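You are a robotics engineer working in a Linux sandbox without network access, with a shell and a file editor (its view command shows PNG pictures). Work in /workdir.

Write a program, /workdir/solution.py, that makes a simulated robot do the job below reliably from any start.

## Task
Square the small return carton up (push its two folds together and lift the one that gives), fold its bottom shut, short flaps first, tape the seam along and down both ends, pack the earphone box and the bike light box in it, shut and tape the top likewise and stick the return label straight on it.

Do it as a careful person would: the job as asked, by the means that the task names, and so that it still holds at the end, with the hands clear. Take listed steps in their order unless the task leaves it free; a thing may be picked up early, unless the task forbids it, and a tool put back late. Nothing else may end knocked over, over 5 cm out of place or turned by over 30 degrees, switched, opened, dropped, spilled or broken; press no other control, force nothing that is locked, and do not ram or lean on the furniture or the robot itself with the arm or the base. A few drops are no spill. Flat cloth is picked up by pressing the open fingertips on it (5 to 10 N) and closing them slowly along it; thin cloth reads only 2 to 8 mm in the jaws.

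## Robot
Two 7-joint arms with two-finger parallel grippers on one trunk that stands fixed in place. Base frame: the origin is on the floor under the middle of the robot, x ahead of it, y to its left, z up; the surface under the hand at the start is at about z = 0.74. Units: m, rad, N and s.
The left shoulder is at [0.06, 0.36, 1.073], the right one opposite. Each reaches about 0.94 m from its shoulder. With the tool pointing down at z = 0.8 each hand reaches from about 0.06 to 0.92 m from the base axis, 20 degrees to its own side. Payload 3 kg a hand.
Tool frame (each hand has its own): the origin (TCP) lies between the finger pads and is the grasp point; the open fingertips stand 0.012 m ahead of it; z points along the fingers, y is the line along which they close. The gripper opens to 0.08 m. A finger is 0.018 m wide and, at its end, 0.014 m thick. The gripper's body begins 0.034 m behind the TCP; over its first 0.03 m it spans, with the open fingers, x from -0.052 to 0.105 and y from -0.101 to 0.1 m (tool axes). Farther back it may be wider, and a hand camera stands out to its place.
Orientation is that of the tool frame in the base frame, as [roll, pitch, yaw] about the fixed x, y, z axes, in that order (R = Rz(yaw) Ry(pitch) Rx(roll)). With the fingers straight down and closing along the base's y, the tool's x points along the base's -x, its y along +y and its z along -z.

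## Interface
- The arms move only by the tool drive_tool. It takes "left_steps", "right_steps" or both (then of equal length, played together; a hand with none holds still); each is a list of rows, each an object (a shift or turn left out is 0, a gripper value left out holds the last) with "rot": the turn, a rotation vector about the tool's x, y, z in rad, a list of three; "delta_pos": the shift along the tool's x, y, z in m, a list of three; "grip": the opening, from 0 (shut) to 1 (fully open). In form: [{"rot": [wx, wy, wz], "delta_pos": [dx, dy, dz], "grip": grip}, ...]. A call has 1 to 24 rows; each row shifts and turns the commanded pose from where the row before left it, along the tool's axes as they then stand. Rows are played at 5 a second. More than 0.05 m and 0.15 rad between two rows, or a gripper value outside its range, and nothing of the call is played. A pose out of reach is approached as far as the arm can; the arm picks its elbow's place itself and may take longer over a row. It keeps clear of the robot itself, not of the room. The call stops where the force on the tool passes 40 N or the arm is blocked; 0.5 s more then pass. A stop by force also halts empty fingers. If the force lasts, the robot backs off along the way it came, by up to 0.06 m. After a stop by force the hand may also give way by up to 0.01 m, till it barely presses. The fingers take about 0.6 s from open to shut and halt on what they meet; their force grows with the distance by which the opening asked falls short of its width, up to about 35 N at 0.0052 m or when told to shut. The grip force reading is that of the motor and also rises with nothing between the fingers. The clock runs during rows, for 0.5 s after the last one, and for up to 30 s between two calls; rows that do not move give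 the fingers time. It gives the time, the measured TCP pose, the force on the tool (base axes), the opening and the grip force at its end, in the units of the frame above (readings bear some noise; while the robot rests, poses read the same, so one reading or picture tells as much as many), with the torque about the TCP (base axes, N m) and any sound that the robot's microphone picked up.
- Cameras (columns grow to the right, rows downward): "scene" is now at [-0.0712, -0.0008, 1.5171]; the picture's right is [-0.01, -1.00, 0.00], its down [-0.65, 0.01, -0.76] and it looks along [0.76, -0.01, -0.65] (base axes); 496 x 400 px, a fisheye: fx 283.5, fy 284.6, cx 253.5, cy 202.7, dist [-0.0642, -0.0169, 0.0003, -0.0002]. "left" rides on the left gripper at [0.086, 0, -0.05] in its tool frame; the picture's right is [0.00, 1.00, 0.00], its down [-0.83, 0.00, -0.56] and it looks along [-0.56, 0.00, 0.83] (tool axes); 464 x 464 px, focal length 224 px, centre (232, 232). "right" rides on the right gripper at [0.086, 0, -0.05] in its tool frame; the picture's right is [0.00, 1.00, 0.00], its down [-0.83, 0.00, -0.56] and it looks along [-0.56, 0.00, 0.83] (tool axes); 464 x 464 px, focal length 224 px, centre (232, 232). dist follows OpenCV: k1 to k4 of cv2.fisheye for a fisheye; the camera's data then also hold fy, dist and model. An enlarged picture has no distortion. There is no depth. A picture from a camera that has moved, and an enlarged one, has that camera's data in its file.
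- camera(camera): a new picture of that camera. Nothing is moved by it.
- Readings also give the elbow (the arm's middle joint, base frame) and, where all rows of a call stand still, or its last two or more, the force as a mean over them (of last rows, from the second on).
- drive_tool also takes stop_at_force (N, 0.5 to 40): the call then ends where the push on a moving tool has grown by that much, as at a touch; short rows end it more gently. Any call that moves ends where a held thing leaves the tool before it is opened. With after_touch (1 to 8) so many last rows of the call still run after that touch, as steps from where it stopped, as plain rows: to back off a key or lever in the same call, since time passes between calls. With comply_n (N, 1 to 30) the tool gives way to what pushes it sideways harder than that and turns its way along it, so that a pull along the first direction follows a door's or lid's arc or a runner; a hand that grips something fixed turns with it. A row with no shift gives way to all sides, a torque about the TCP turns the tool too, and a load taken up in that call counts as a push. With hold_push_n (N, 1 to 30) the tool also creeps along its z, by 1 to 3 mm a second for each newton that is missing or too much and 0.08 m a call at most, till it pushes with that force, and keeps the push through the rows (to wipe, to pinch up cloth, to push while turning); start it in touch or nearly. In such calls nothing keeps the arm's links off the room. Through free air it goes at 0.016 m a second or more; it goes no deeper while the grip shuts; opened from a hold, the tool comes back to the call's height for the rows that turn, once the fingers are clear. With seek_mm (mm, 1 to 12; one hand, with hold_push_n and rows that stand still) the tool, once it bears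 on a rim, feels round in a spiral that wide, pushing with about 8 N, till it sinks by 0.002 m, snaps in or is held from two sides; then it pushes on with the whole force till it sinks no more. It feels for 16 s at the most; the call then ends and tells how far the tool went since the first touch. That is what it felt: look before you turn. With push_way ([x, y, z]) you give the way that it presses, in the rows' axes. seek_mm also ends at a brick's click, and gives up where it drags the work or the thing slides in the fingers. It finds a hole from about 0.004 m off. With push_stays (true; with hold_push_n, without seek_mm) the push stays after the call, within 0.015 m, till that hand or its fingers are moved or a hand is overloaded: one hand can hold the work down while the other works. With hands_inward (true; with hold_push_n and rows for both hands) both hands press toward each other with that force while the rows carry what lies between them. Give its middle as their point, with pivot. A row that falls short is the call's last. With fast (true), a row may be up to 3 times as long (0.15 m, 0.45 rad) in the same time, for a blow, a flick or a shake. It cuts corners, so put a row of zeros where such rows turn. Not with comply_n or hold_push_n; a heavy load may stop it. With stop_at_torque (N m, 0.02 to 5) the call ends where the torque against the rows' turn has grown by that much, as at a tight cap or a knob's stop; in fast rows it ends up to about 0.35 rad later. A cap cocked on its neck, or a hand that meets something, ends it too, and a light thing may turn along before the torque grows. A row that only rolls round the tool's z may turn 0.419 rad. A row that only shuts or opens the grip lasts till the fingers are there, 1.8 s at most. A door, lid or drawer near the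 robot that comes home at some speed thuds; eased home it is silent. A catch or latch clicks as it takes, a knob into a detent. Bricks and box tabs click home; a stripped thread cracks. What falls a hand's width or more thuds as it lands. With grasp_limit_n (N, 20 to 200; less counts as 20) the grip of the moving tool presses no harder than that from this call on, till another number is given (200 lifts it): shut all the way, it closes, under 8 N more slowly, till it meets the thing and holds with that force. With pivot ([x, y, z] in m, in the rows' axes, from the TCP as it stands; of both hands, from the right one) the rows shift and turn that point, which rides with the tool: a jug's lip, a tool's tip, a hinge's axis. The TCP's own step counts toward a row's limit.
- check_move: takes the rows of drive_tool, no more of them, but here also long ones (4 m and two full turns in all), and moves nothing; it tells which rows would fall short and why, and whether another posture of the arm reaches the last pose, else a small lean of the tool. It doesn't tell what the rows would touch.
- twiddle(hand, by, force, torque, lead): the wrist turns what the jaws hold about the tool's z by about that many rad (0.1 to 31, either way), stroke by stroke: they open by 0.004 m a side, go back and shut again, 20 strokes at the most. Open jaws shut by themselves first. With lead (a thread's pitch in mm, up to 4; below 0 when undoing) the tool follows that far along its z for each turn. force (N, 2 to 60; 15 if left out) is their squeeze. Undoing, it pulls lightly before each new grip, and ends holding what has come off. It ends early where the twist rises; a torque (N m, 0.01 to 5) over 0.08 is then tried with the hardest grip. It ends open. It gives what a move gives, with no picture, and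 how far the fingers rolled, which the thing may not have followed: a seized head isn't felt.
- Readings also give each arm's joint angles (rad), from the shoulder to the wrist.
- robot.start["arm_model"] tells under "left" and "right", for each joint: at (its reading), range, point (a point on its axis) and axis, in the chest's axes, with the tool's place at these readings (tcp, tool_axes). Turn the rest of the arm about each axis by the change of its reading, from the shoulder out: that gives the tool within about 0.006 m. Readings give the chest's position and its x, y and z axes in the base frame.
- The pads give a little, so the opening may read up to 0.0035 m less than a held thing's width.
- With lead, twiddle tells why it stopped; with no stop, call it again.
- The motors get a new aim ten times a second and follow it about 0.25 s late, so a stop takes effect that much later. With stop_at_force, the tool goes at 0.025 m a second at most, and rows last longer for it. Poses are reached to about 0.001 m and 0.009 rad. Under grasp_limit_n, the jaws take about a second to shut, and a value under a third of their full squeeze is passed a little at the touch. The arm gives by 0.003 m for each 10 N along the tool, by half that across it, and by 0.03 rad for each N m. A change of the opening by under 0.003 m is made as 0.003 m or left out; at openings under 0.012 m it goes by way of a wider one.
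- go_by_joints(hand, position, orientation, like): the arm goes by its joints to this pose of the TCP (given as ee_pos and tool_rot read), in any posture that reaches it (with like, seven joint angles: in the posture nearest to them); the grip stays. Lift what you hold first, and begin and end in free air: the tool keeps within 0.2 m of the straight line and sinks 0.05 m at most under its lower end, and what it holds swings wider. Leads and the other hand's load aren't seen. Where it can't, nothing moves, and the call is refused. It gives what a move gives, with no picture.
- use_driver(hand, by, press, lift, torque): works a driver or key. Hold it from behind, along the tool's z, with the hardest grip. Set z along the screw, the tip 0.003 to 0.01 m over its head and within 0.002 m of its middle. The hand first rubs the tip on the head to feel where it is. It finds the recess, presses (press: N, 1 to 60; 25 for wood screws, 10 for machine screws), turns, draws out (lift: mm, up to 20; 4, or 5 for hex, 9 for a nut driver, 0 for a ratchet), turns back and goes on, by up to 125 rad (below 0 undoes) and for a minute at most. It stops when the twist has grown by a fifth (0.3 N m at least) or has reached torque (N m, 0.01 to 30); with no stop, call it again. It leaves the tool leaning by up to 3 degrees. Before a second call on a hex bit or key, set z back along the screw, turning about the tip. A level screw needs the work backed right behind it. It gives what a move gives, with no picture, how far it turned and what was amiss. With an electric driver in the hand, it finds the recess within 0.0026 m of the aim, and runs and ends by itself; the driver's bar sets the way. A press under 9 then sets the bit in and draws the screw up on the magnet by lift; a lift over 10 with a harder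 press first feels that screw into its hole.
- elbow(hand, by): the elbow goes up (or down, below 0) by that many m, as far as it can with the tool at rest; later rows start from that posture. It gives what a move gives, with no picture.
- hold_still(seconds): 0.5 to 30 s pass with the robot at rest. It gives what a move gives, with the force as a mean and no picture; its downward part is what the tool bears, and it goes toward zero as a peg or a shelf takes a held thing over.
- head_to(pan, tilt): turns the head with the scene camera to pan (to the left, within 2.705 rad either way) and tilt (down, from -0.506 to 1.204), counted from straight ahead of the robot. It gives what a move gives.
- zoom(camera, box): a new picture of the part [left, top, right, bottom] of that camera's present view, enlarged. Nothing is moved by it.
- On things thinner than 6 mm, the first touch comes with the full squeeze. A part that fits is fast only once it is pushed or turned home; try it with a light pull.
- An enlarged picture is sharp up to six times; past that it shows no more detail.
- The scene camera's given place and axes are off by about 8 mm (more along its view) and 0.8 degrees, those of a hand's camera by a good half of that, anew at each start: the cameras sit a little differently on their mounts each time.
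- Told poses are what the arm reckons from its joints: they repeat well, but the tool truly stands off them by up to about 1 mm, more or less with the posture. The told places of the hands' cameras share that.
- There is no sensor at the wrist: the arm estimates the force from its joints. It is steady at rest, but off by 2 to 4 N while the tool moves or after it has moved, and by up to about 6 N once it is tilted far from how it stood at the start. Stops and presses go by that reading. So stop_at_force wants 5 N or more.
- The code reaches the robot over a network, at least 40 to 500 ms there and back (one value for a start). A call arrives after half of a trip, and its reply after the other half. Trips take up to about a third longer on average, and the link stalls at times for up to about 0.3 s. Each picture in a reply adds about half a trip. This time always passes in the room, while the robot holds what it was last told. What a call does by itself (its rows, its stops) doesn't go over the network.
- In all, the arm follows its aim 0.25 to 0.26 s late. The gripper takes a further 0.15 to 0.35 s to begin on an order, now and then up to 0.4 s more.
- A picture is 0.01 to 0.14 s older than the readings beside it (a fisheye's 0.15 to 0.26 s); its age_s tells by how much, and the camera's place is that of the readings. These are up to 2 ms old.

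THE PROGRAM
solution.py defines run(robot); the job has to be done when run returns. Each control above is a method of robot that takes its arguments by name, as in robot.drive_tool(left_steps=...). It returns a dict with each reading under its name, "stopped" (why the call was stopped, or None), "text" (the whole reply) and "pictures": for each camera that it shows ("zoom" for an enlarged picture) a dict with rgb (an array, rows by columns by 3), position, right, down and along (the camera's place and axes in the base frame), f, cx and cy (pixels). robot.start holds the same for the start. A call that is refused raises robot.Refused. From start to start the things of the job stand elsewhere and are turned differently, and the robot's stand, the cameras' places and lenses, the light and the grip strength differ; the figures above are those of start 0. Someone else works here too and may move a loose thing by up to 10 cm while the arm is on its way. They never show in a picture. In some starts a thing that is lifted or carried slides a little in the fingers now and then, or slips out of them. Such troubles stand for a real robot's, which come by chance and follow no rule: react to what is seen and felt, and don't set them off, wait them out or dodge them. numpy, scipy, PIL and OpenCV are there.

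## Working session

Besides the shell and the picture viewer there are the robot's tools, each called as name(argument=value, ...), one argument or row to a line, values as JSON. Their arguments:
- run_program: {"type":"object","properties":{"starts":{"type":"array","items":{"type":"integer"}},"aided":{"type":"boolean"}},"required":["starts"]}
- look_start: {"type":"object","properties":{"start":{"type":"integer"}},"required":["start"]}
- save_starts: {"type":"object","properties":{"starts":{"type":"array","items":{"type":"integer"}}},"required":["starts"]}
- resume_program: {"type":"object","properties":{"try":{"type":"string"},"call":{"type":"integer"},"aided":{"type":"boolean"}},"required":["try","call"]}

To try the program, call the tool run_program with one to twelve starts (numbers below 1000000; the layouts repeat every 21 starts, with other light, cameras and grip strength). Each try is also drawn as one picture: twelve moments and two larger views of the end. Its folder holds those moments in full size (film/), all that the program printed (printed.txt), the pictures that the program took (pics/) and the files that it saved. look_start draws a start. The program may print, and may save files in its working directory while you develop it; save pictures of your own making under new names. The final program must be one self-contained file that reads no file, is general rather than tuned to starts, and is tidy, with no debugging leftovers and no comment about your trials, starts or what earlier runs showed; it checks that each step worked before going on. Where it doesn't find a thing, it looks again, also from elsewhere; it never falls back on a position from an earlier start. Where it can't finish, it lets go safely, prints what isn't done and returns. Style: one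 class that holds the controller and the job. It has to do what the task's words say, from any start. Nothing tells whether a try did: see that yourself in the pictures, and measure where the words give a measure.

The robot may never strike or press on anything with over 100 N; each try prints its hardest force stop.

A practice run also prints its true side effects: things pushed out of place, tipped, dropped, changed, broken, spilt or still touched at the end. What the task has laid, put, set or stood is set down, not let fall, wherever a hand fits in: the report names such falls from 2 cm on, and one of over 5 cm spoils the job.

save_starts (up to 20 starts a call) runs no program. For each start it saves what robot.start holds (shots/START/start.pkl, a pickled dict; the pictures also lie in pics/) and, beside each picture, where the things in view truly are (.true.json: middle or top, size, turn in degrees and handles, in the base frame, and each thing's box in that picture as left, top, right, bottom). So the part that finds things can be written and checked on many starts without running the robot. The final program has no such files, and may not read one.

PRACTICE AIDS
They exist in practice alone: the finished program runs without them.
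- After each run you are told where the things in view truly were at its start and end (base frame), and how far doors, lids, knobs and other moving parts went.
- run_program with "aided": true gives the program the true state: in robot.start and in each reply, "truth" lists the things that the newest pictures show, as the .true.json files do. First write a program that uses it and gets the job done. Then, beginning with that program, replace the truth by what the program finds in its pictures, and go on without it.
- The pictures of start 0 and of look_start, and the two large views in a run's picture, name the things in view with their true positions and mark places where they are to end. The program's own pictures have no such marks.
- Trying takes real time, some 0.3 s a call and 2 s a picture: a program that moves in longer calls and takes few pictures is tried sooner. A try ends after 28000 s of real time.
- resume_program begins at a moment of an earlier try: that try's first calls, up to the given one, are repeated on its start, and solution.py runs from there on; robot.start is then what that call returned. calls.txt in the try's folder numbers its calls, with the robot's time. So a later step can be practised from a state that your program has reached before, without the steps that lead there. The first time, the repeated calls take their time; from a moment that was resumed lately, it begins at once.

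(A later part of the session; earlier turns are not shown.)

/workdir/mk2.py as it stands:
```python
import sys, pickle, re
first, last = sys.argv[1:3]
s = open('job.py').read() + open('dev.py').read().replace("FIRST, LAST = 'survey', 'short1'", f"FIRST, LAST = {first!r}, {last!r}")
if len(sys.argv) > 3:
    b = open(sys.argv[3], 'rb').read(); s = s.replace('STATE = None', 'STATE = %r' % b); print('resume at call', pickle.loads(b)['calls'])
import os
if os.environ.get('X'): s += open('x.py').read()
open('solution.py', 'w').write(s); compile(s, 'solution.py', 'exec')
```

View /workdir/tmp/m.png

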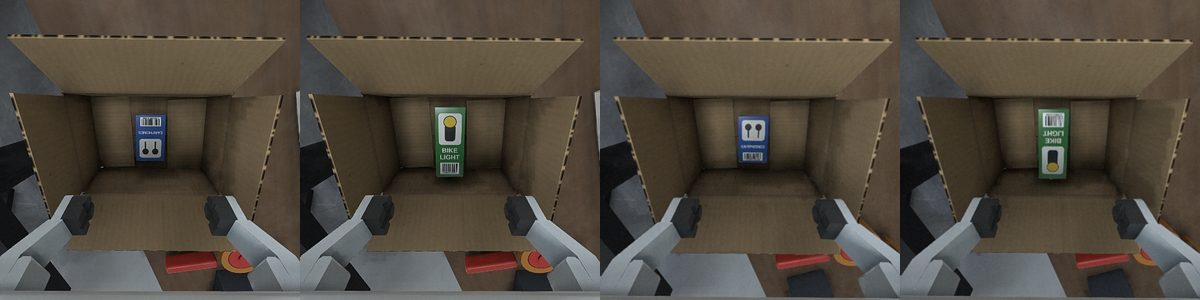

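```bash
cd /workdir && ls && wc -l job.py see.py dev.py mk2.py && sed -n 1,450p job.py
```

```text
base.py
dev.py
el.sh
exp.py
exp0.py
job.py
kin.py
last.sh
lg.sh
looks.py
lr.sh
mk.sh
mk2.py
mont.py
pics
runs
see.py
shots
solution.py
sq.py
start0
tmp
tv.py
vis.py
x.py
  865 job.py
  182 see.py
  119 dev.py
    8 mk2.py
 1174 total
"""Builds, packs, tapes and labels the small return carton with two arms."""
import numpy as np
import cv2
from scipy.spatial.transform import Rotation

HANDS = ('left', 'right')
SIDE = {'left': 1, 'right': -1}
HOME = {'left': [-0.13, -0.36, 0.0, 2.25, 0.0, 1.27, -0.13], 'right': [0.33, -0.37, -0.17, 2.25, -0.06, 1.27, 0.18]}
TABLE = 0.74
HALF_L, HALF_W, WALL, FLAP, CARD = 0.11, 0.075, 0.096, 0.076, 0.0035
RIM_UPSIDE_DOWN = TABLE + FLAP + WALL
RIM_UPRIGHT = TABLE + CARD + WALL
TIP = 0.012
CAMERA = np.array([0.086, 0.0, -0.05])
BOXES = {'earphone box': (0.054, 0.088, 0.034), 'bike light box': (0.046, 0.115, 0.040)}
GUN_GRIP = np.array([-0.051, -0.017, TABLE + 0.029])
UPRIGHT = np.array([[0.0, 1, 0], [0, 0, 1], [1, 0, 0]])
ROLLER = np.array([-0.191, -0.0345, 0.0])
ROLLER_R = 0.011
TAIL = 0.056
LABEL_HALF, LABEL_TAB, LABEL_PITCH, FEEDER = (0.05, 0.033), 0.03, 60, 0.815


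def vec(*values):
    return np.array(values, float)


def sin(degrees):
    return np.sin(np.radians(degrees))


def cos(degrees):
    return np.cos(np.radians(degrees))


def rx(degrees):
    return Rotation.from_euler('x', degrees, degrees=True).as_matrix()


def ry(degrees):
    return Rotation.from_euler('y', degrees, degrees=True).as_matrix()


def rz(degrees):
    return Rotation.from_euler('z', degrees, degrees=True).as_matrix()


def wrap(angle, period=360.0, middle=0.0):
    return (angle - middle + period / 2) % period - period / 2 + middle


def down(camera_side, tilt=0.0):
    """Fingers down, the hand camera toward an azimuth and raised by a tilt."""
    return rz(camera_side) @ np.diag([1.0, -1.0, -1.0]) @ ry(tilt)


def up(height):
    return vec(0, 0, height)


class Trouble(Exception):
    """A step did not work."""


class Place:
    """A frame on the table: a point and a turn about the vertical."""

    def __init__(self, x, y, yaw, z=0.0):
        self.origin, self.yaw, self.axes = vec(x, y, z), yaw, rz(yaw)

    def point(self, p):
        return self.origin + np.asarray(p, float) @ self.axes.T

    def local(self, p):
        return (np.asarray(p, float) - self.origin) @ self.axes

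    def pose(self, p, axes, opening=None):
        return self.point(p), self.axes @ axes, opening


class Job:
    def __init__(self, robot):
        self.robot = robot
        self.now = robot.start
        self.aim = {hand: (self.position(hand), self.axes(hand)) for hand in HANDS}
        self.heard = ''
        self.boxes = {}
        self.flat = self.carton = self.gun = self.label = None
        self.rim = RIM_UPSIDE_DOWN
        self.long_flaps = 0.0
        self.idle_load = np.zeros(4)
        self.front = 1

    # ---------------------------------------------------------------- motion

    def position(self, hand):
        return np.array(self.now[hand + '_ee_pos'], float)

    def axes(self, hand):
        return Rotation.from_euler('xyz', self.now[hand + '_tool_rot']).as_matrix()

    def force(self, hand):
        return np.array(self.now.get(hand + '_mean force') or self.now[hand + '_ft_force'], float)

    def opening(self, hand):
        return self.now[hand + '_grip_width']

    def note(self, reply):
        self.now = reply
        self.heard += ' '.join(line for line in reply['text'].splitlines() if line.startswith('heard'))
        return reply

    def resync(self, hand):
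        self.aim[hand] = (self.position(hand), self.axes(hand))

    def plan(self, paths, step, turn):
        """Cuts way points (position, axes, opening) into rows; also gives the aim after each row."""
        rows, aims = {hand: [] for hand in paths}, {hand: [] for hand in paths}
        last = {hand: self.aim[hand] for hand in paths}
        for k in range(max(len(path) for path in paths.values())):
            legs, count = {}, 1
            for hand, path in paths.items():
                p, axes, opening = (tuple(path[min(k, len(path) - 1)]) + (None, None))[:3]
                shift = (last[hand][0] if p is None else p) - last[hand][0]
                spin = np.zeros(3) if axes is None else Rotation.from_matrix(last[hand][1].T @ axes).as_rotvec()
                legs[hand] = shift, spin, opening
                count = max(count, int(np.ceil(max(np.linalg.norm(shift) / step, np.linalg.norm(spin) / turn) - 1e-6)))
            for hand, (shift, spin, opening) in legs.items():
                for _ in range(count):
                    p, axes = last[hand]
                    row = {'delta_pos': (axes.T @ shift / count).tolist(), 'rot': (spin / count).tolist()}
                    if opening is not None:
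                        row['grip'] = float(np.clip(opening / 0.08, 0, 1))
                    last[hand] = p + shift / count, axes @ Rotation.from_rotvec(spin / count).as_matrix()
                    rows[hand].append(row)
                    aims[hand].append(last[hand])
        return rows, aims

    def move(self, left=None, right=None, step=0.04, turn=0.14, rest=0, **options):
        """Moves one hand or both through way points. A row that falls short is made up for once."""
        paths = {hand: way if isinstance(way, list) else [way]
                 for hand, way in zip(HANDS, (left, right)) if way is not None}
        rows, aims = self.plan(paths, step, turn)
        for hand in paths:
            rows[hand] += [{'delta_pos': [0.0, 0.0, 0.0]}] * rest
            aims[hand] += aims[hand][-1:] * rest
        total = len(next(iter(rows.values())))
        size = -(-total // -(-total // 24))
        for first in range(0, total, size):
            steps = {hand + '_steps': rows[hand][first:first + size] for hand in paths}
            resting = {hand: (self.position(hand), self.axes(hand)) for hand in HANDS if hand not in paths}
            reply = self.note(self.robot.drive_tool(**steps, **options))
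            short = [hand for hand in paths if hand + ' hand out of reach' in reply['text']]
            for hand in paths:
                self.aim[hand] = aims[hand][min(first + size, total) - 1]
                if reply['stopped'] or hand in short:
                    self.resync(hand)
            if reply['stopped']:
                self.aim.update(resting)
                raise Trouble(reply['stopped'])
            if short:
                miss = max(np.linalg.norm(self.position(hand) - aims[hand][-1][0]) for hand in short)
                if miss > 0.01:
                    raise Trouble('the %s hand cannot reach its aim' % short[0])
                return

    @staticmethod
    def through(ways):
        return {hand: [way[hand] for way in ways] for hand in HANDS}

    def go(self, hand, *ways, **options):
        self.move(**{hand: list(ways)}, **options)

    def shift(self, hand, by, **options):
        self.go(hand, (self.aim[hand][0] + by,), **options)

    def jump(self, hand, pose, like):
        """Goes to a pose by the joints, in the posture nearest to the given one."""
        turn = Rotation.from_matrix(pose[1] @ ry(1e-3)).as_euler('xyz')
        try:
            reply = self.note(self.robot.go_by_joints(hand=hand, position=pose[0].tolist(),
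                                                      orientation=turn.tolist(), like=list(like)))
        except self.robot.Refused:
            return self.go(hand, pose[:2], step=0.03, turn=0.08)
        self.aim[hand] = pose[:2]
        if reply['stopped']:
            self.resync(hand)
            raise Trouble(reply['stopped'])

    def grip(self, hand, opening, limit=None):
        options = {} if limit is None else {'grasp_limit_n': limit}
        self.note(self.robot.drive_tool(**{hand + '_steps': [{'grip': opening / 0.08}]}, **options))

    def wait(self, seconds):
        self.note(self.robot.hold_still(seconds=seconds))

    @staticmethod
    def parked(hand, camera_side=180):
        return vec(0.5, 0.3 * SIDE[hand], 1.16), down(camera_side)

    def park(self, *hands):
        """Takes hands straight up and then out of the head camera's view of the table."""
        paths = {}
        for hand in hands:
            p = self.aim[hand][0]
            paths[hand] = [(vec(p[0], p[1], max(p[2], self.rim + 0.11)),), self.parked(hand)]
        self.move(**paths)
        for hand in hands:
            if abs(self.now[hand + '_joint angles'][2] - HOME[hand][2]) > 0.15:
                self.jump(hand, self.parked(hand), HOME[hand])

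    @staticmethod
    def viewing(target, azimuth, distance, slant=42):
        """The pose of a hand whose camera sees a point from an azimuth, slanting from the vertical, clear of the fingers."""
        axes = down(azimuth, 26 - slant)
        return target + distance * rz(azimuth) @ vec(sin(slant), 0, cos(slant)) - axes @ CAMERA, axes, 0.08

    def let_go(self):
        """Opens the hands, draws them back along their fingers and parks them."""
        for hand in HANDS:
            self.resync(hand)
            p, axes = self.aim[hand]
            if np.linalg.norm(p - self.parked(hand)[0]) < 0.01:
                continue
            self.grip(hand, min(0.08, self.opening(hand) + 0.03))
            back = p - 0.06 * axes[:, 2]
            self.go(hand, (back,), (vec(back[0], back[1], max(back[2], 1.04)),), step=0.025)
            self.jump(hand, self.parked(hand), HOME[hand])

    def persist(self, action, *args, tries=4):
        """Does something; after a mishap it lets go and begins again."""
        for _ in range(tries - 1):
            try:
                return action(*args)
            except Trouble as trouble:
                print('once more, because:', trouble)
                self.let_go()
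        return action(*args)

    # ---------------------------------------------------------------- boxes

    def box_grip(self, name, tilt):
        """The grip on a box from above, leaning as far as the reach needs; and the lean along the box."""
        box = self.boxes[name]
        away = box.origin[:2] - vec(0.06, 0.36)
        bearing = np.degrees(np.arctan2(away[1], away[0]))
        side = wrap(box.yaw, 180, bearing + 72)
        if tilt is None:
            lean = np.clip((np.linalg.norm(away) - 0.765) / 0.0042, 0, 28)
            tilt, across, depth = lean * cos(side - bearing), lean * sin(side - bearing), 0.008
        else:
            across, depth = 0.0, -0.001
        return box.point(up(TABLE + BOXES[name][2] - depth)), down(side, tilt) @ rx(-across), tilt

    def take_box(self, name, tilt=None):
        p, axes, tilt = self.box_grip(name, tilt)
        self.go('left', (vec(0.6, 0.36, 1.0), down(100), 0.08), (p - 0.1 * axes[:, 2] * vec(1, 1, 0) + up(0.1), axes))
        self.go('left', (p - 0.045 * axes[:, 2], axes), (p, axes), step=0.02, rest=1)
        self.grip('left', 0.0, limit=20)
        if abs(self.opening('left') - BOXES[name][0]) > 0.006:
            raise Trouble('the %s is not in the hand' % name)
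        return p[2], tilt

    def set_aside(self, name):
        """Sets a box down to the left of where the carton is built, within easy reach."""
        self.find_box(name)
        row = max(0.445, self.squaring_place().origin[1] + 0.33)
        box = self.boxes[name]
        if box.origin[1] > row - 0.03 and box.origin[0] < 0.79:
            return
        other = next(b.origin for n, b in self.boxes.items() if n != name)
        spots = [vec(x, row, 0) for x in (0.63, 0.76, 0.695, 0.80)]
        spot = next((s for s in spots if np.linalg.norm(s - other) > 0.125),
                    max(spots, key=lambda s: np.linalg.norm(s - other)))
        height, tilt = self.take_box(name)
        self.shift('left', up(0.02), step=0.01)
        self.shift('left', up(0.03) - 0.04 * self.aim['left'][1][:, 2] * vec(1, 1, 0), step=0.02)
        self.go('left', (spot + up(height + 0.05), down(90, tilt)))
        self.go('left', (spot + up(height + 0.001),), step=0.015, rest=1)
        self.grip('left', 0.08)
        self.shift('left', up(0.1))
        self.boxes[name] = Place(spot[0], spot[1], 90)
        self.park('left')
        self.report('staged ' + name)

    def clear_work_area(self):
        for name in sorted(BOXES, key=lambda n: self.boxes[n].origin[0]):
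            self.persist(self.set_aside, name)

    # ---------------------------------------------------------------- squaring

    def squaring_place(self):
        return Place(0.655, max(0.035, self.gun.origin[1] + 0.32), 0)

    def work_place(self):
        y = np.clip(self.gun.origin[1] + 0.205, 0.0, 0.09)
        return Place(0.64 - 0.15 * y, y, -18 + 75 * y)

    def slide_flat(self):
        """Presses on the flat carton with both hands and slides it square in front of the robot."""
        start, goal = self.flat, self.squaring_place()

        def hands(share, height, side_first=0.0):
            x, y, _ = start.origin + (goal.origin - start.origin) * vec(share, max(share, side_first), 0)
            place = Place(x, y, start.yaw + (goal.yaw - start.yaw) * share)
            return {hand: (place.point(vec(0, 0.125 * SIDE[hand], TABLE + 2 * CARD + TIP + height)),
                           down(90 * SIDE[hand]), 0.0) for hand in HANDS}

        self.move(**hands(0, 0.12))
        self.move(**hands(0, 0.015))
        self.move(**hands(0, -0.002), step=0.005, rest=2)
        self.report('pressing')
        ways = [hands(0, -0.002, 0.7 if goal.origin[1] > start.origin[1] else 0.0)]
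        ways += [hands(k, -0.002, 0.7 if goal.origin[1] > start.origin[1] else 0.0) for k in np.linspace(0.2, 1, 5)]
        self.move(**self.through(ways), step=0.012, rest=1)
        self.move(**hands(1, 0.06), step=0.02)
        self.flat = goal

    def square_up(self):
        """Pushes the two folds together, lifts the right one and bends the tube past square till it stays."""
        x, y, _ = self.flat.origin
        tube = min(y + HALF_W, 0.11)
        squeeze = 0.018

        def base(angle):
            return y + HALF_W + (tube - y - HALF_W) * np.clip((angle - 25) / 50, 0, 1)

        def right(angle, gap=0.0, height=0.0):
            hinge = vec(x, base(angle) - HALF_L - 2 * HALF_W * cos(angle), TABLE + CARD + 2 * HALF_W * sin(angle))
            return hinge + vec(0, -0.007 - gap, 0.0115 + height), down(-90, np.interp(angle, [84, 88], [-5, 0])), 0.055

        def left(angle, gap=0.0, height=0.0):
            lean = np.interp(angle, [0, 30, 85], [8, 16, 38])
            edge = vec(x, base(angle) + HALF_L + 0.0025 + gap, TABLE + height + np.interp(angle, [0, 40, 85], [0.0035, 0.006, 0.028]))
            axes = down(90, -lean)
            return edge - axes @ vec(-0.009, 0, TIP), axes, 0.055

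        def push(angle):
            return -np.interp(angle, [0, 8, 30, 50], [squeeze, squeeze, 0.004, 0.0]) / 2

        self.move(left=left(2, 0.012, 0.06), right=right(2, 0.012, 0.06))
        self.move(left=left(2, 0.012, 0.007), right=right(2, 0.012, 0.007), step=0.02, rest=1)
        self.move(left=left(2, 0.012), right=right(2, 0.012), step=0.002)
        self.move(left=[left(2), left(2, push(2))], right=[right(2), right(2, push(2))], step=0.002, rest=1)
        self.report('squeezed')
        for angles in ([3, 4, 5, 6, 8, 10, 12, 15, 18], range(21, 52, 3), range(54, 85, 3)):
            self.move(left=[left(a, push(a)) for a in angles], right=[right(a, push(a)) for a in angles], rest=2)
            self.report('opened to %d' % angles[-1])
        self.move(right=right(88, 0.001, -0.0035), step=0.002, rest=2)
        self.report('pinned')
        self.move(left=left(85, 0.02, 0.002), step=0.003)
        self.move(left=[left(85, 0.05, 0.03), left(85, 0.12, 0.2), self.parked('left')])
        self.report('alone')
        self.move(right=[right(a, 0.002, -0.002) for a in range(90, 135, 4)], rest=2)
        self.report('overbent')
        self.wait(20)
        self.move(right=[right(a, 0.002, -0.002) for a in range(128, 91, -4)])
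        self.move(right=right(92, 0.002, 0.01), step=0.003)
        self.shift('right', vec(-0.02, -0.03, 0.1))
        self.carton = Place(x, tube, -90)
        self.report('squared')

    def stand_up(self):
        """Takes the lying tube by its upper flap, stands it bottom up and turns it to the work place."""
        start, goal = self.carton.origin, self.work_place()
        axes = down(-90, 0) @ rx(90)
        half_height = FLAP + WALL / 2
        grasp = vec(-half_height + 0.019, 0, HALF_W + CARD / 2)

        def held(x, y, pitch, turn, lift, opening=None):
            middle = vec(x, y, TABLE + half_height * sin(pitch) + (HALF_W + CARD) * cos(pitch) + lift)
            spin = rz(turn) @ ry(pitch)
            return middle + spin @ grasp, spin @ axes, opening

        self.go('right', (vec(0.5, -0.05, 1.08), None, 0.05))
        self.jump('right', held(start[0] - 0.055, start[1], 0, 0, 0.12), [1.32, 0.72, -0.35, 1.93, -1.95, 1.14, 1.19])
        self.go('right', held(start[0] - 0.055, start[1], 0, 0, 0))
        self.go('right', held(start[0], start[1], 0, 0, 0), step=0.015, rest=1)
        self.grip('right', 0.0, limit=30)
        self.report('pinched')
        if abs(self.opening('right') - CARD) > 0.0025:
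            raise Trouble('the flap is not between the fingers')
        y = max(0.06, goal.origin[1] + 0.02)
        path = [held(start[0] + (0.6 - start[0]) * a / 90, start[1] + (y - start[1]) * a / 90, a, 0,
                     np.interp(a, [0, 10, 30, 90], [0, 0.01, 0.025, 0.02])) for a in range(0, 91, 10)]
        turn = goal.yaw - 90
        path += [held(0.6 + (goal.origin[0] - 0.6) * k, y + (goal.origin[1] - y) * k, 90, turn * k, 0.02)
                 for k in np.linspace(0.1, 1, 10)]
        self.go('right', *path, step=0.02, turn=0.1, rest=1)
        self.report('carried')
        self.go('right', held(*goal.origin[:2], 90, turn, 0.0), step=0.005, rest=2)
        self.grip('right', 0.04)
        self.shift('right', up(0.06), step=0.02)
        self.carton, self.rim, self.long_flaps = goal, RIM_UPSIDE_DOWN, 0.0
        self.park('right')

    # ---------------------------------------------------------------- folding

    def at(self, x, y, z, axes, opening=None):
        """A pose given along the seam, across it and above the hinges of the long flaps."""
        return self.carton.pose(vec(x, y, self.rim + z), axes, opening)

    def fold_short_flaps(self):
        """Pinches both short flaps to true the carton, then pushes them in past level till their creases keep the fold."""
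        def both(ways, twist=0.0):
            def pose(end, y, lean, out, tip, width):
                return self.at(end * (HALF_L + out), y, tip + TIP - 0.004, down(twist - 90, lean), width)
            return {'left': [pose(-1, -0.002, 0, *way) for way in ways], 'right': [pose(1, 0.0076, -15, *way) for way in ways]}

        self.move(**both([(0.002, 0.12, 0.05)]))
        self.move(**both([(0.002, 0.058, 0.05)]), step=0.02)
        self.move(**both([(0.002, 0.058, 0.0)], 1.0), rest=6, grasp_limit_n=200)
        self.report('trued')
        self.move(**both([(0.002, 0.058, 0.012)], 1.0), rest=3)
        self.move(**both([(0.002, 0.095, 0.012), (0.042, 0.095, 0.012), (0.042, 0.048, 0.012)]), step=0.02)
        self.report('beside')
        self.move(**both([(0.042 - 0.016 * k, 0.048 - 0.016 * k, 0.012 + 0.068 * k) for k in np.linspace(0, 1, 12)]), rest=2)
        self.report('short flaps pushed')
        self.move(**both([(0.026, 0.02, 0.08), (0.024, 0.0, 0.08)]), step=0.005, rest=2)
        self.report('short flaps level')
        self.move(**both([(0.024, -0.012, 0.08)]), step=0.004, rest=2)
        self.report('short flaps in')
        self.wait(7)
        self.report('short flaps held')
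        self.move(**both([(0.024, 0.03, 0.08)]), step=0.012)
        self.move(**both([(0.024, 0.12, 0.08)]))
        self.report('short flaps free')
        self.park(*HANDS)

    def fold_long_flaps(self):
        """The left hand holds the short flaps while the right turns one long flap in; then it sweeps the other."""
        def pinch(angle, x, lift=0.0, opening=None):
            turn = rx(-angle)
            p = vec(x, -HALF_W, lift) + turn @ vec(0, -CARD / 2, 0.052)
            return self.at(*p, turn @ down(0, 90), opening)

        def hold(tip):
            return self.at(0, -0.013, tip + 0.0145, down(-90, 25), 0.08)

        def sweep(angle, gap=0.0, lift=0.0):
            r = np.interp(angle, [0, 90], [0.056, 0.035])
            y = HALF_W - r * sin(angle) + (CARD + gap) * cos(angle) - 0.04
            y = max(y, HALF_W - FLAP * sin(angle) + CARD + gap - 0.04) if angle < 0 else y
            return self.at(-0.005, y, r * cos(angle) + (CARD + gap) * sin(angle) + TIP + lift, down(180), 0.08)

        first = self.long_flaps
        self.move(left=hold(0.12), right=(self.carton.point(vec(-0.1, -0.25, 1.08)), down(200), 0.05))
        self.jump('right', pinch(first, -0.19, 0.06), [1.15, 0.33, -0.3, 2.33, -1.88, 1.31, -0.43])
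        self.move(left=hold(0.03), right=pinch(first, -0.16), step=0.025)
        self.move(left=hold(-0.001), right=pinch(first, -0.098), step=0.01, rest=1)
```

```bash
cd /workdir && sed -n 450,870p job.py
```

```text
        self.move(left=hold(-0.001), right=pinch(first, -0.098), step=0.01, rest=1)
        self.grip('right', 0.0, limit=200)
        self.report('holding')
        if abs(self.opening('right') - CARD) > 0.0025:
            raise Trouble('the long flap is not between the fingers')
        self.go('right', *[pinch(a, -0.098) for a in np.arange(first, 46, 4)], rest=1)
        self.report('rolled')
        p, axes, _ = hold(0)
        self.go('left', (p - 0.03 * axes[:, 2],), step=0.01)
        self.shift('left', up(0.1))
        self.move(left=sweep(first, 0.018, 0.07), right=pinch(65, -0.098))
        self.go('left', sweep(first, 0.018), step=0.025)
        self.go('left', *[sweep(a) for a in np.arange(first, 66, 5)], step=0.01, rest=1)
        self.report('swept')
        self.grip('right', 0.012)
        self.go('right', pinch(65, -0.17), step=0.015)
        self.go('left', sweep(80), sweep(90, -0.008), step=0.004, rest=2)
        self.report('straddled')
        self.shift('right', vec(-0.04, -0.12, 0.08))
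        self.jump('right', (vec(0.52, -0.3, 1.05), down(180)), HOME['right'])
        self.wait(2)
        self.shift('left', up(0.05), step=0.012)

    # ---------------------------------------------------------------- taping

    def gun_grip(self, lift=0.0, opening=None):
        return self.gun.pose(GUN_GRIP + up(lift), down(180), opening)

    def gun_raising(self):
        """Poses that turn the gun nearly upright while its head, too heavy for the grip, slides on the table."""
        start = self.gun.point(GUN_GRIP + down(180) @ ROLLER) * vec(1, 1, 0)
        spin = Rotation.from_matrix(UPRIGHT @ down(180).T).as_rotvec(degrees=True) / 120
        poses = []
        for turn, share in zip((2, 6, 12, 20, 30, 40, 50, 60, 70, 80, 88), (0, 0.15, 0.3, 0.45, 0.6, 0.7, 0.8, 0.9, 1, 1, 1)):
            axes = rz(self.gun.yaw * (1 - share) - 0.45 * max(0, turn - 50)) @ Rotation.from_rotvec(spin * turn, degrees=True).as_matrix() @ down(180)
            lean = np.hypot(*axes[:2, 2])
            height = max(-0.029 * axes[2, 2] + 0.006 * lean, -0.025 * axes[2, 2] + ROLLER_R * lean)
            poses.append((start + vec((0.68 - start[0]) * share, 0, TABLE + height + 0.001) - axes @ ROLLER, axes))
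        return poses

    def roller(self, x, z, slant):
        """The right hand's pose with the gun's roller over the seam; slant leans the handle to the robot."""
        axes = ry(-slant) @ UPRIGHT
        return self.at(*(vec(x, 0, z) - axes @ ROLLER), axes)

    def take_gun(self):
        self.park('right')
        self.go('right', self.gun_grip(0.1, 0.05))
        self.go('right', self.gun_grip(0.03), self.gun_grip(), step=0.015, rest=1)
        self.grip('right', 0.0, limit=200)
        self.report('gun')
        if abs(self.opening('right') - 0.022) > 0.004:
            raise Trouble('the tape gun is not in the hand')
        raising = self.gun_raising()
        self.go('right', *raising, step=0.02, turn=0.1)
        self.shift('right', up(0.03), step=0.015)
        self.shift('right', up(0.09), step=0.03)
        self.report('raised')

    def put_gun_back(self):
        raising = self.gun_raising()
        p, axes = raising[-1]
        self.go('right', (p + up(0.12), axes), (p + up(0.02),), step=0.03, turn=0.12)
        self.go('right', *raising[::-1], self.gun_grip(), step=0.02, turn=0.1, rest=1)
        self.report('gun back')
        self.grip('right', 0.05)
        self.shift('right', up(0.1))

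    def steadying(self, x, y, z, axes):
        """The open left hand leaning out beside the carton, with its upper fingertip over a point of the top."""
        return self.at(*(vec(x, y, CARD + z) - axes @ vec(0, -0.04, TIP)), axes, 0.08)

    def load(self):
        """The force on the gun in the carton's axes, and its torque about the fingers."""
        return np.append(self.force('right') @ self.carton.axes, self.now['right_torque'] @ self.axes('right')[:, 2])

    def roll(self, spots, inward, push, depth, tries):
        """Rolls along one face through spots (x, z, slant), keeping up a push. Where no tape is heard to run, it
        goes back and presses harder. Gives the depth that the push needed, or None if the tape did not take."""
        across = inward[0] < 0
        give = 0.0017 if across else 0.0005

        def pose(spot, deep):
            return self.roller(*(vec(*spot[:2]) + deep * inward), spot[2])

        def missing():
            load = self.load() - self.idle_load
            return push - (load[3] / ROLLER[0] if across else -load[[0, 2]] @ inward)

        for _ in range(3 if across else 8):
            self.go('right', pose(spots[0], depth), step=0.004, rest=3)
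            self.report('press %.4f %.1f' % (depth, push - missing()), False)
            if missing() < 0.15 * push:
                break
            depth += min(0.8 * give * missing(), 0.004)
        for start, end in zip(spots, spots[1:]):
            for attempt in range(tries):
                if attempt:
                    self.go('right', pose(end, depth - 0.012), pose(start, depth - 0.012), step=0.006)
                    depth += 0.002
                    self.go('right', pose(start, depth), step=0.004, rest=1)
                self.heard = ''
                self.go('right', pose(end, depth), step=0.005, turn=0.05, rest=3)
                self.report('roll %s %.4f %.1f %s' % (np.round(end, 3), depth, push - missing(), self.heard), False)
                if 'rip' in self.heard:
                    depth += np.clip(0.5 * give * missing(), -0.002, 0.002)
                    break
            else:
                return None
        return depth

    def lay_strip(self, from_far_end):
        """Tapes up the far end, if the grip can press there, along the seam and down the near end, and cuts the
        strip. Tells whether the far end was taped."""
        wall, top = HALF_L + CARD + ROLLER_R, CARD + ROLLER_R

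        def steady(y, z):
            return self.steadying(0.03, y, z, down(180) @ rx(50))

        if from_far_end:
            self.go('left', self.at(-0.04, 0, 0.05, down(180), 0.08))
            self.go('left', self.at(-0.04, 0, TIP - 0.005, down(180)), step=0.008)
        else:
            self.go('left', steady(0.14, 0.1), steady(0.056, 0.015))
            self.go('left', steady(0.056, -0.009), step=0.005, rest=2)
        self.take_gun()
        first = HALF_L - 0.007 if from_far_end else -0.02
        far_end = from_far_end and self.now['right_finger_force'] > 28
        over = self.roller(wall + 0.02 if far_end else first, 0.04, 0 if far_end else -8)
        self.go('right', (over[0] + self.carton.axes @ vec(0, -0.16, 0), over[1]), over, step=0.03, turn=0.12, rest=3)
        self.idle_load = self.load()
        self.report('over')

        if far_end:
            self.go('right', self.roller(wall + 0.012, -TAIL, 6), step=0.02, rest=3)
            self.idle_load[3] = self.load()[3]
            depth = self.roll([(wall, z, 6) for z in (-TAIL, -0.033, -0.009)], vec(-1, 0), 5.6, 0.008, 2)
            far_end = depth is not None
            if far_end:
                self.go('right', *[self.roller(wall - ROLLER_R + (ROLLER_R - depth) * cos(a), (top - 0.004) * sin(a), 6)
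                                   for a in range(0, 76, 15)], step=0.003)
            self.go('right', self.roller(wall - 0.006 * far_end + 0.004, top + 0.005, 6), self.roller(first, top + 0.005, 0), step=0.006)
        depth = 0.001
        if from_far_end:
            depth = self.roll([(first, top, 0), (0.08, top, -4), (0.055, top, -8)], vec(0, -1), 8, depth, 5)
            self.report('far part')
            if depth is None:
                raise Trouble('the tape does not take on the seam')
            self.shift('left', up(0.03), step=0.01)
            self.go('left', self.at(-0.04, 0.17, 0.06, down(180)), steady(0.14, 0.04), steady(0.056, 0.015), step=0.03)
            self.go('left', steady(0.056, -0.009), step=0.005, rest=2)
            self.report('steadied')
        spots = [(x, top, np.interp(x, [-0.05, 0.055], [6, -8])) for x in np.linspace(min(first, 0.055), -HALF_L + 0.004, 6 if from_far_end else 3)]
        depth = self.roll(spots, vec(0, -1), 8, depth, 5)
        self.report('top')
        if depth is None:
            raise Trouble('the tape does not take on the seam')
        self.go('right', *[self.roller(-HALF_L - 0.021 * sin(a), 0.02 * cos(a), 6 + a * 98 / 90) for a in range(0, 91, 10)],
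                self.roller(-HALF_L - 0.021, -0.009, 104), step=0.005, rest=3)
        self.idle_load = self.load()
        self.report('round')
        if self.roll([(-wall, z, 104) for z in (-0.009, -0.033, -TAIL)], vec(1, 0), 6.5, depth, 3) is None:
            raise Trouble('the tape does not take on the near end')
        self.heard = ''
        self.go('right', *[self.roller(np.interp(a, [24, 35, 55, 80, 104], [-0.2, -0.17, -0.155, -0.145, -0.135]), -0.056, a)
                           for a in range(104, 23, -8)], self.roller(-0.2, 0.04, 18), step=0.02, turn=0.1)
        self.report('away ' + self.heard)
        self.shift('left', up(0.04), step=0.015)
        self.move(left=[self.at(0.0, 0.22, 0.15, down(180)), self.parked('left')], right=self.roller(-0.1, 0.07, 0), step=0.03, turn=0.12)
        self.go('right', (self.roller(-0.03, 0.07, 0)[0] + self.carton.axes @ vec(0, -0.15, 0),), step=0.03)
        self.put_gun_back()
        self.park('right')
        return far_end

    def turn_round(self):
        """Pushes the carton at opposite corners, twice by a quarter turn, so that its ends change places."""
        for spot in (vec(-HALF_L - CARD, 0.05, 0), vec(-0.05, -HALF_W - CARD, 0)):
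            self.find_carton()
            start = self.carton
            outward = vec(-1, 0, 0) if abs(spot[0]) > HALF_L else vec(0, -1, 0)

            def both(turn, gap, height):
                place = Place(*start.origin[:2], start.yaw - turn, self.rim + height)
                normal = place.axes @ outward
                p = spot + outward * (0.013 * abs(normal[0]) + 0.009 * abs(normal[1]) + gap)
                return {hand: (place.point(p * SIDE[hand]), down(90 * SIDE[hand], -10), 0.0) for hand in HANDS}

            self.move(**both(0, 0.012, 0.09))
            self.move(**both(0, 0.012, -0.012), step=0.02)
            self.move(**self.through([both(a, 0, -0.012) for a in range(0, 91, 5)]), step=0.008, rest=1)
            self.report('pushed round')
            self.move(**self.through([both(90, 0.012, -0.012), both(90, 0.012, 0.09)]), step=0.015)
            self.park(*HANDS)
            self.carton = Place(*start.origin[:2], start.yaw - 90)
        self.carton = Place(*self.carton.origin[:2], self.carton.yaw + 180)
        self.front = -self.front

    def tape_seam(self):
        if not self.lay_strip(True):
            self.turn_round()
            self.find_carton()
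            self.find_gun()
            self.lay_strip(False)

    # ---------------------------------------------------------------- turning over and packing

    def turn_over(self):
        """Clamps the long walls between the fingertips of both hands and turns the carton end over end."""
        contact = 0.848
        offset = contact - (TABLE + FLAP + WALL / 2)
        start, goal = self.carton, self.work_place()

        def clamp(place, turn, middle, gap):
            slope = np.interp(turn, [0, 60, 120, 180], [12, 0, 0, -12])
            ways = {}
            for hand in HANDS:
                side = SIDE[hand]
                axes = down(90 * side, slope - 90)
                tip = vec(0, side * (HALF_W + CARD + gap + 0.009 * abs(sin(slope))), offset + 0.009 * np.sign(slope) * (1 - cos(slope)))
                ways[hand] = place.pose(up(middle) + ry(turn) @ (tip - TIP * axes[:, 2]), ry(turn) @ axes, 0.08)
            return ways

        low, high, squeeze = TABLE + FLAP + WALL / 2, 0.925, -0.005
        self.move(**{hand: self.at(0, 0.2 * SIDE[hand], 0.12, down(90 * SIDE[hand], -25), 0.08) for hand in HANDS})
        self.move(**self.through([clamp(start, 0, low + 0.13, 0.05), clamp(start, 0, low, 0.012)]))
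        self.move(**clamp(start, 0, low, squeeze), step=0.003, rest=2)
        self.report('clamped')
        self.move(**self.through([clamp(start, 0, low + 0.015, squeeze), clamp(goal, 0, high, squeeze)]), step=0.012, rest=2)
        self.report('lifted')
        self.move(**self.through([clamp(goal, a, high, squeeze) for a in range(5, 91, 5)]), rest=2)
        self.report('half turned')
        self.move(**self.through([clamp(goal, a, high, squeeze) for a in range(95, 181, 5)]), rest=2)
        self.report('turned')
        low = TABLE + CARD + WALL / 2
        self.move(**clamp(goal, 180, low + 0.015, squeeze), step=0.015)
        self.move(**clamp(goal, 180, low, squeeze), step=0.004, rest=2)
        self.report('set down')
        self.move(**clamp(goal, 180, low, 0.015), step=0.005)
        self.move(**self.through([clamp(goal, 180, low + 0.04, 0.03), clamp(goal, 180, 1.04, 0.1)]))
        for hand in HANDS:
            self.jump(hand, self.parked(hand), HOME[hand])
        self.carton, self.rim, self.long_flaps = goal, RIM_UPRIGHT, 0.0

    def spread_long_flaps(self):
        """Bends both long flaps outward so that a hand fits into the carton."""
        def both(angle, gap=0.0, lift=0.0):
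            ways = {}
            for hand in HANDS:
                axes = down(90 * SIDE[hand], -25)
                edge = vec(0, SIDE[hand] * (HALF_W + 0.058 * sin(angle) - gap), 0.058 * cos(angle) + lift)
                ways[hand] = self.at(*(edge - axes @ vec(0.009, 0, TIP)), axes, 0.05)
            return ways

        self.move(**both(0, 0.018, 0.08))
        self.move(**both(0, 0.018), step=0.02)
        ways = [both(a, np.interp(a, [0, 25], [0.008, 0])) for a in range(0, 56, 5)]
        self.move(**self.through(ways), rest=2)
        self.report('spread')
        self.wait(6)
        self.move(**both(15, 0.01), step=0.01)
        self.move(**both(15, 0.01, 0.08))
        self.long_flaps = -28.0
        self.park(*HANDS)

    def pack(self, name, floor):
        """Takes a box and sets it down in the middle of the carton, on what lies there."""
        tilt = 16
        self.find_carton()
        self.find_box(name)
        self.take_box(name, tilt)
        self.shift('left', up(0.05), step=0.02)
        inside = floor + BOXES[name][2] + 0.006 - self.rim
        self.go('left', (vec(*self.aim['left'][0][:2] * vec(0.5, 1) + vec(0.32, 0), 0.98), down(90, tilt)),
                self.at(0, 0.001, 0.14, down(90, tilt)), step=0.03)
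        self.go('left', self.at(0, 0.001, 0.05, down(90, tilt)), step=0.02, rest=2)
        self.report('entering')
        self.go('left', self.at(0, 0.001, inside, down(90, tilt)), step=0.008, rest=2)
        self.report('inside')
        self.grip('left', 0.075)
        self.go('left', self.at(0, 0.001, 0.13, down(90, tilt)), step=0.015)
        self.report('packed')
        return floor + BOXES[name][2]

    # ---------------------------------------------------------------- the label

    @staticmethod
    def scooping(label, x, z, opening):
        """The right hand leaning over a label, with the edge of its lower fingertip at a point along and above it."""
        axes = down(270) @ rx(90 - LABEL_PITCH)
        return label.pose(vec(x, 0, z) - axes @ vec(0, opening / 2, TIP), axes, opening)

    def holding_tab(self, label, angle, opening, lift=0.0):
        """The grip on the raised tab while the rest of the label stands on its far end at an angle."""
        body = 2 * LABEL_HALF[0] - LABEL_TAB
        return self.scooping(label, LABEL_HALF[0] - body * cos(angle) - 0.01 * cos(LABEL_PITCH),
                             body * sin(angle) + 0.01 * sin(LABEL_PITCH) + lift, opening)

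    def take_label(self):
        """Raises the tab that overhangs the feeder with one finger, pinches it and peels the label off."""
        label, wide = self.label, 0.06

        def raising(angle, opening, back=0.0):
            edge = vec(LABEL_TAB - LABEL_HALF[0] - 0.028 * cos(angle) - back, 0.028 * sin(angle))
            return self.scooping(label, *(edge + 0.019 * vec(cos(LABEL_PITCH), -sin(LABEL_PITCH))), opening)

        bearing = np.degrees(np.arctan2(label.origin[1] + 0.36, label.origin[0] - 0.2))
        wrist = np.clip((label.yaw - bearing) / 12, -1.2, 1.2)
        self.grip('right', wide)
        self.jump('right', self.scooping(label, -0.09, 0.06, wide),
                  [np.radians(bearing), 0.5, 0.0, 2.1, wrist, 0.2, -1.57 - 1.4 * wrist])
        self.report('before label')
        self.go('right', self.scooping(label, -0.064, 0.005, wide), raising(-10, wide, 0.009), step=0.01)
        self.go('right', raising(-10, wide), step=0.004, rest=1)
        self.report('under label')
        self.go('right', *[raising(a, wide) for a in range(-5, 31, 5)], rest=1)
        self.report('label half')
        self.go('right', *[raising(a, wide) for a in range(35, LABEL_PITCH + 1, 5)], rest=1)
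        self.report('label raised')
        self.go('right', *[raising(LABEL_PITCH, w) for w in np.linspace(wide, 0, 16)], rest=4, grasp_limit_n=200)
        self.report('label pinched')
        self.go('right', *[self.scooping(label, x, z, 0) for x, z in ((-0.035, 0.025), (-0.05, 0.06), (-0.08, 0.16))], step=0.01)
        self.report('label peeled')

    def stick_label(self):
        """Lays the label on the front flap, far end first; the left hand pins it while the right lets go, then presses it on."""
        place = Place(*self.carton.point(vec(0, HALF_W / 2, 0))[:2], self.carton.yaw, self.rim + CARD)

        def pin(y, z):
            return self.steadying(0.04, y, z, down(160) @ rx(54))

        self.jump('right', self.holding_tab(place, LABEL_PITCH + 5, 0, 0.06), [0.7, 0.5, 0.0, 1.9, -0.9, 0.55, 0.1])
        self.report('label over')
        self.go('right', self.holding_tab(place, LABEL_PITCH + 5, 0, 0.01), step=0.02)
        self.go('right', *[self.holding_tab(place, a, 0) for a in range(LABEL_PITCH + 5, -1, -5)], step=0.005, rest=2)
        self.report('label laid')
        self.go('left', pin(0.16, 0.1), pin(0.12, 0.015))
        self.go('left', pin(0.062, 0.012), pin(0.062, -0.007), step=0.006, rest=2)
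        self.report('label pinned')
        self.go('right', *[self.holding_tab(place, 0, w) for w in (0.012, 0.02)], rest=3)
        p = self.aim['right'][0]
        self.go('right', (p + place.axes @ vec(-0.035, 0, 0.003),), step=0.004, rest=2)
        self.report('label left')
        self.go('right', (p + place.axes @ vec(-0.07, -0.03, 0.08),), step=0.015)
        self.jump('right', self.parked('right'), HOME['right'])
        self.report('label free')
        self.go('left', pin(0.07, 0.04), step=0.01)
        for x in (0.035, 0.0, -0.03, -0.04):
            self.go('left', place.pose(vec(x, 0, 0.035), down(180), 0.025))
            self.go('left', place.pose(vec(x, 0, TIP - 0.005), down(180)), step=0.006, rest=4)
            self.report('label pressed')
            self.go('left', place.pose(vec(x, 0, 0.035), down(180)), step=0.01)
        self.park('left')
        self.report('label done')

    # ---------------------------------------------------------------- the job

    def report(self, what, look=True):
        pass

    def steps(self):
        def survey():
            self.park(*HANDS)
            self.find_things()

        def prepare():
            self.clear_work_area()
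            self.find_flat()
            self.slide_flat()

        def square():
            self.find_flat()
            self.square_up()

        def stand():
            self.find_tube()
            self.stand_up()

        def short():
            self.find_carton()
            self.fold_short_flaps()

        def long():
            self.find_carton()
            self.fold_long_flaps()

        def tape():
            self.find_carton()
            self.find_gun()
            self.tape_seam()

        def turn():
            self.find_carton()
            self.turn_over()

        def spread():
            self.find_carton()
            self.spread_long_flaps()

        def pack():
            floor = TABLE + CARD
            for name in BOXES:
                floor = self.persist(self.pack, name, floor)
            self.park('left')

        def label():
            self.find_carton()
            if self.front < 0:
                self.turn_round()
                self.find_carton()
            self.find_label()
            self.take_label()
            self.stick_label()

        return [('survey', survey), ('prepare', prepare), ('square', square), ('stand', stand), ('short1', short),
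                ('long1', long), ('tape1', tape), ('turn', turn), ('spread', spread), ('pack', pack),
                ('short2', short), ('long2', long), ('tape2', tape), ('label', label)]
```

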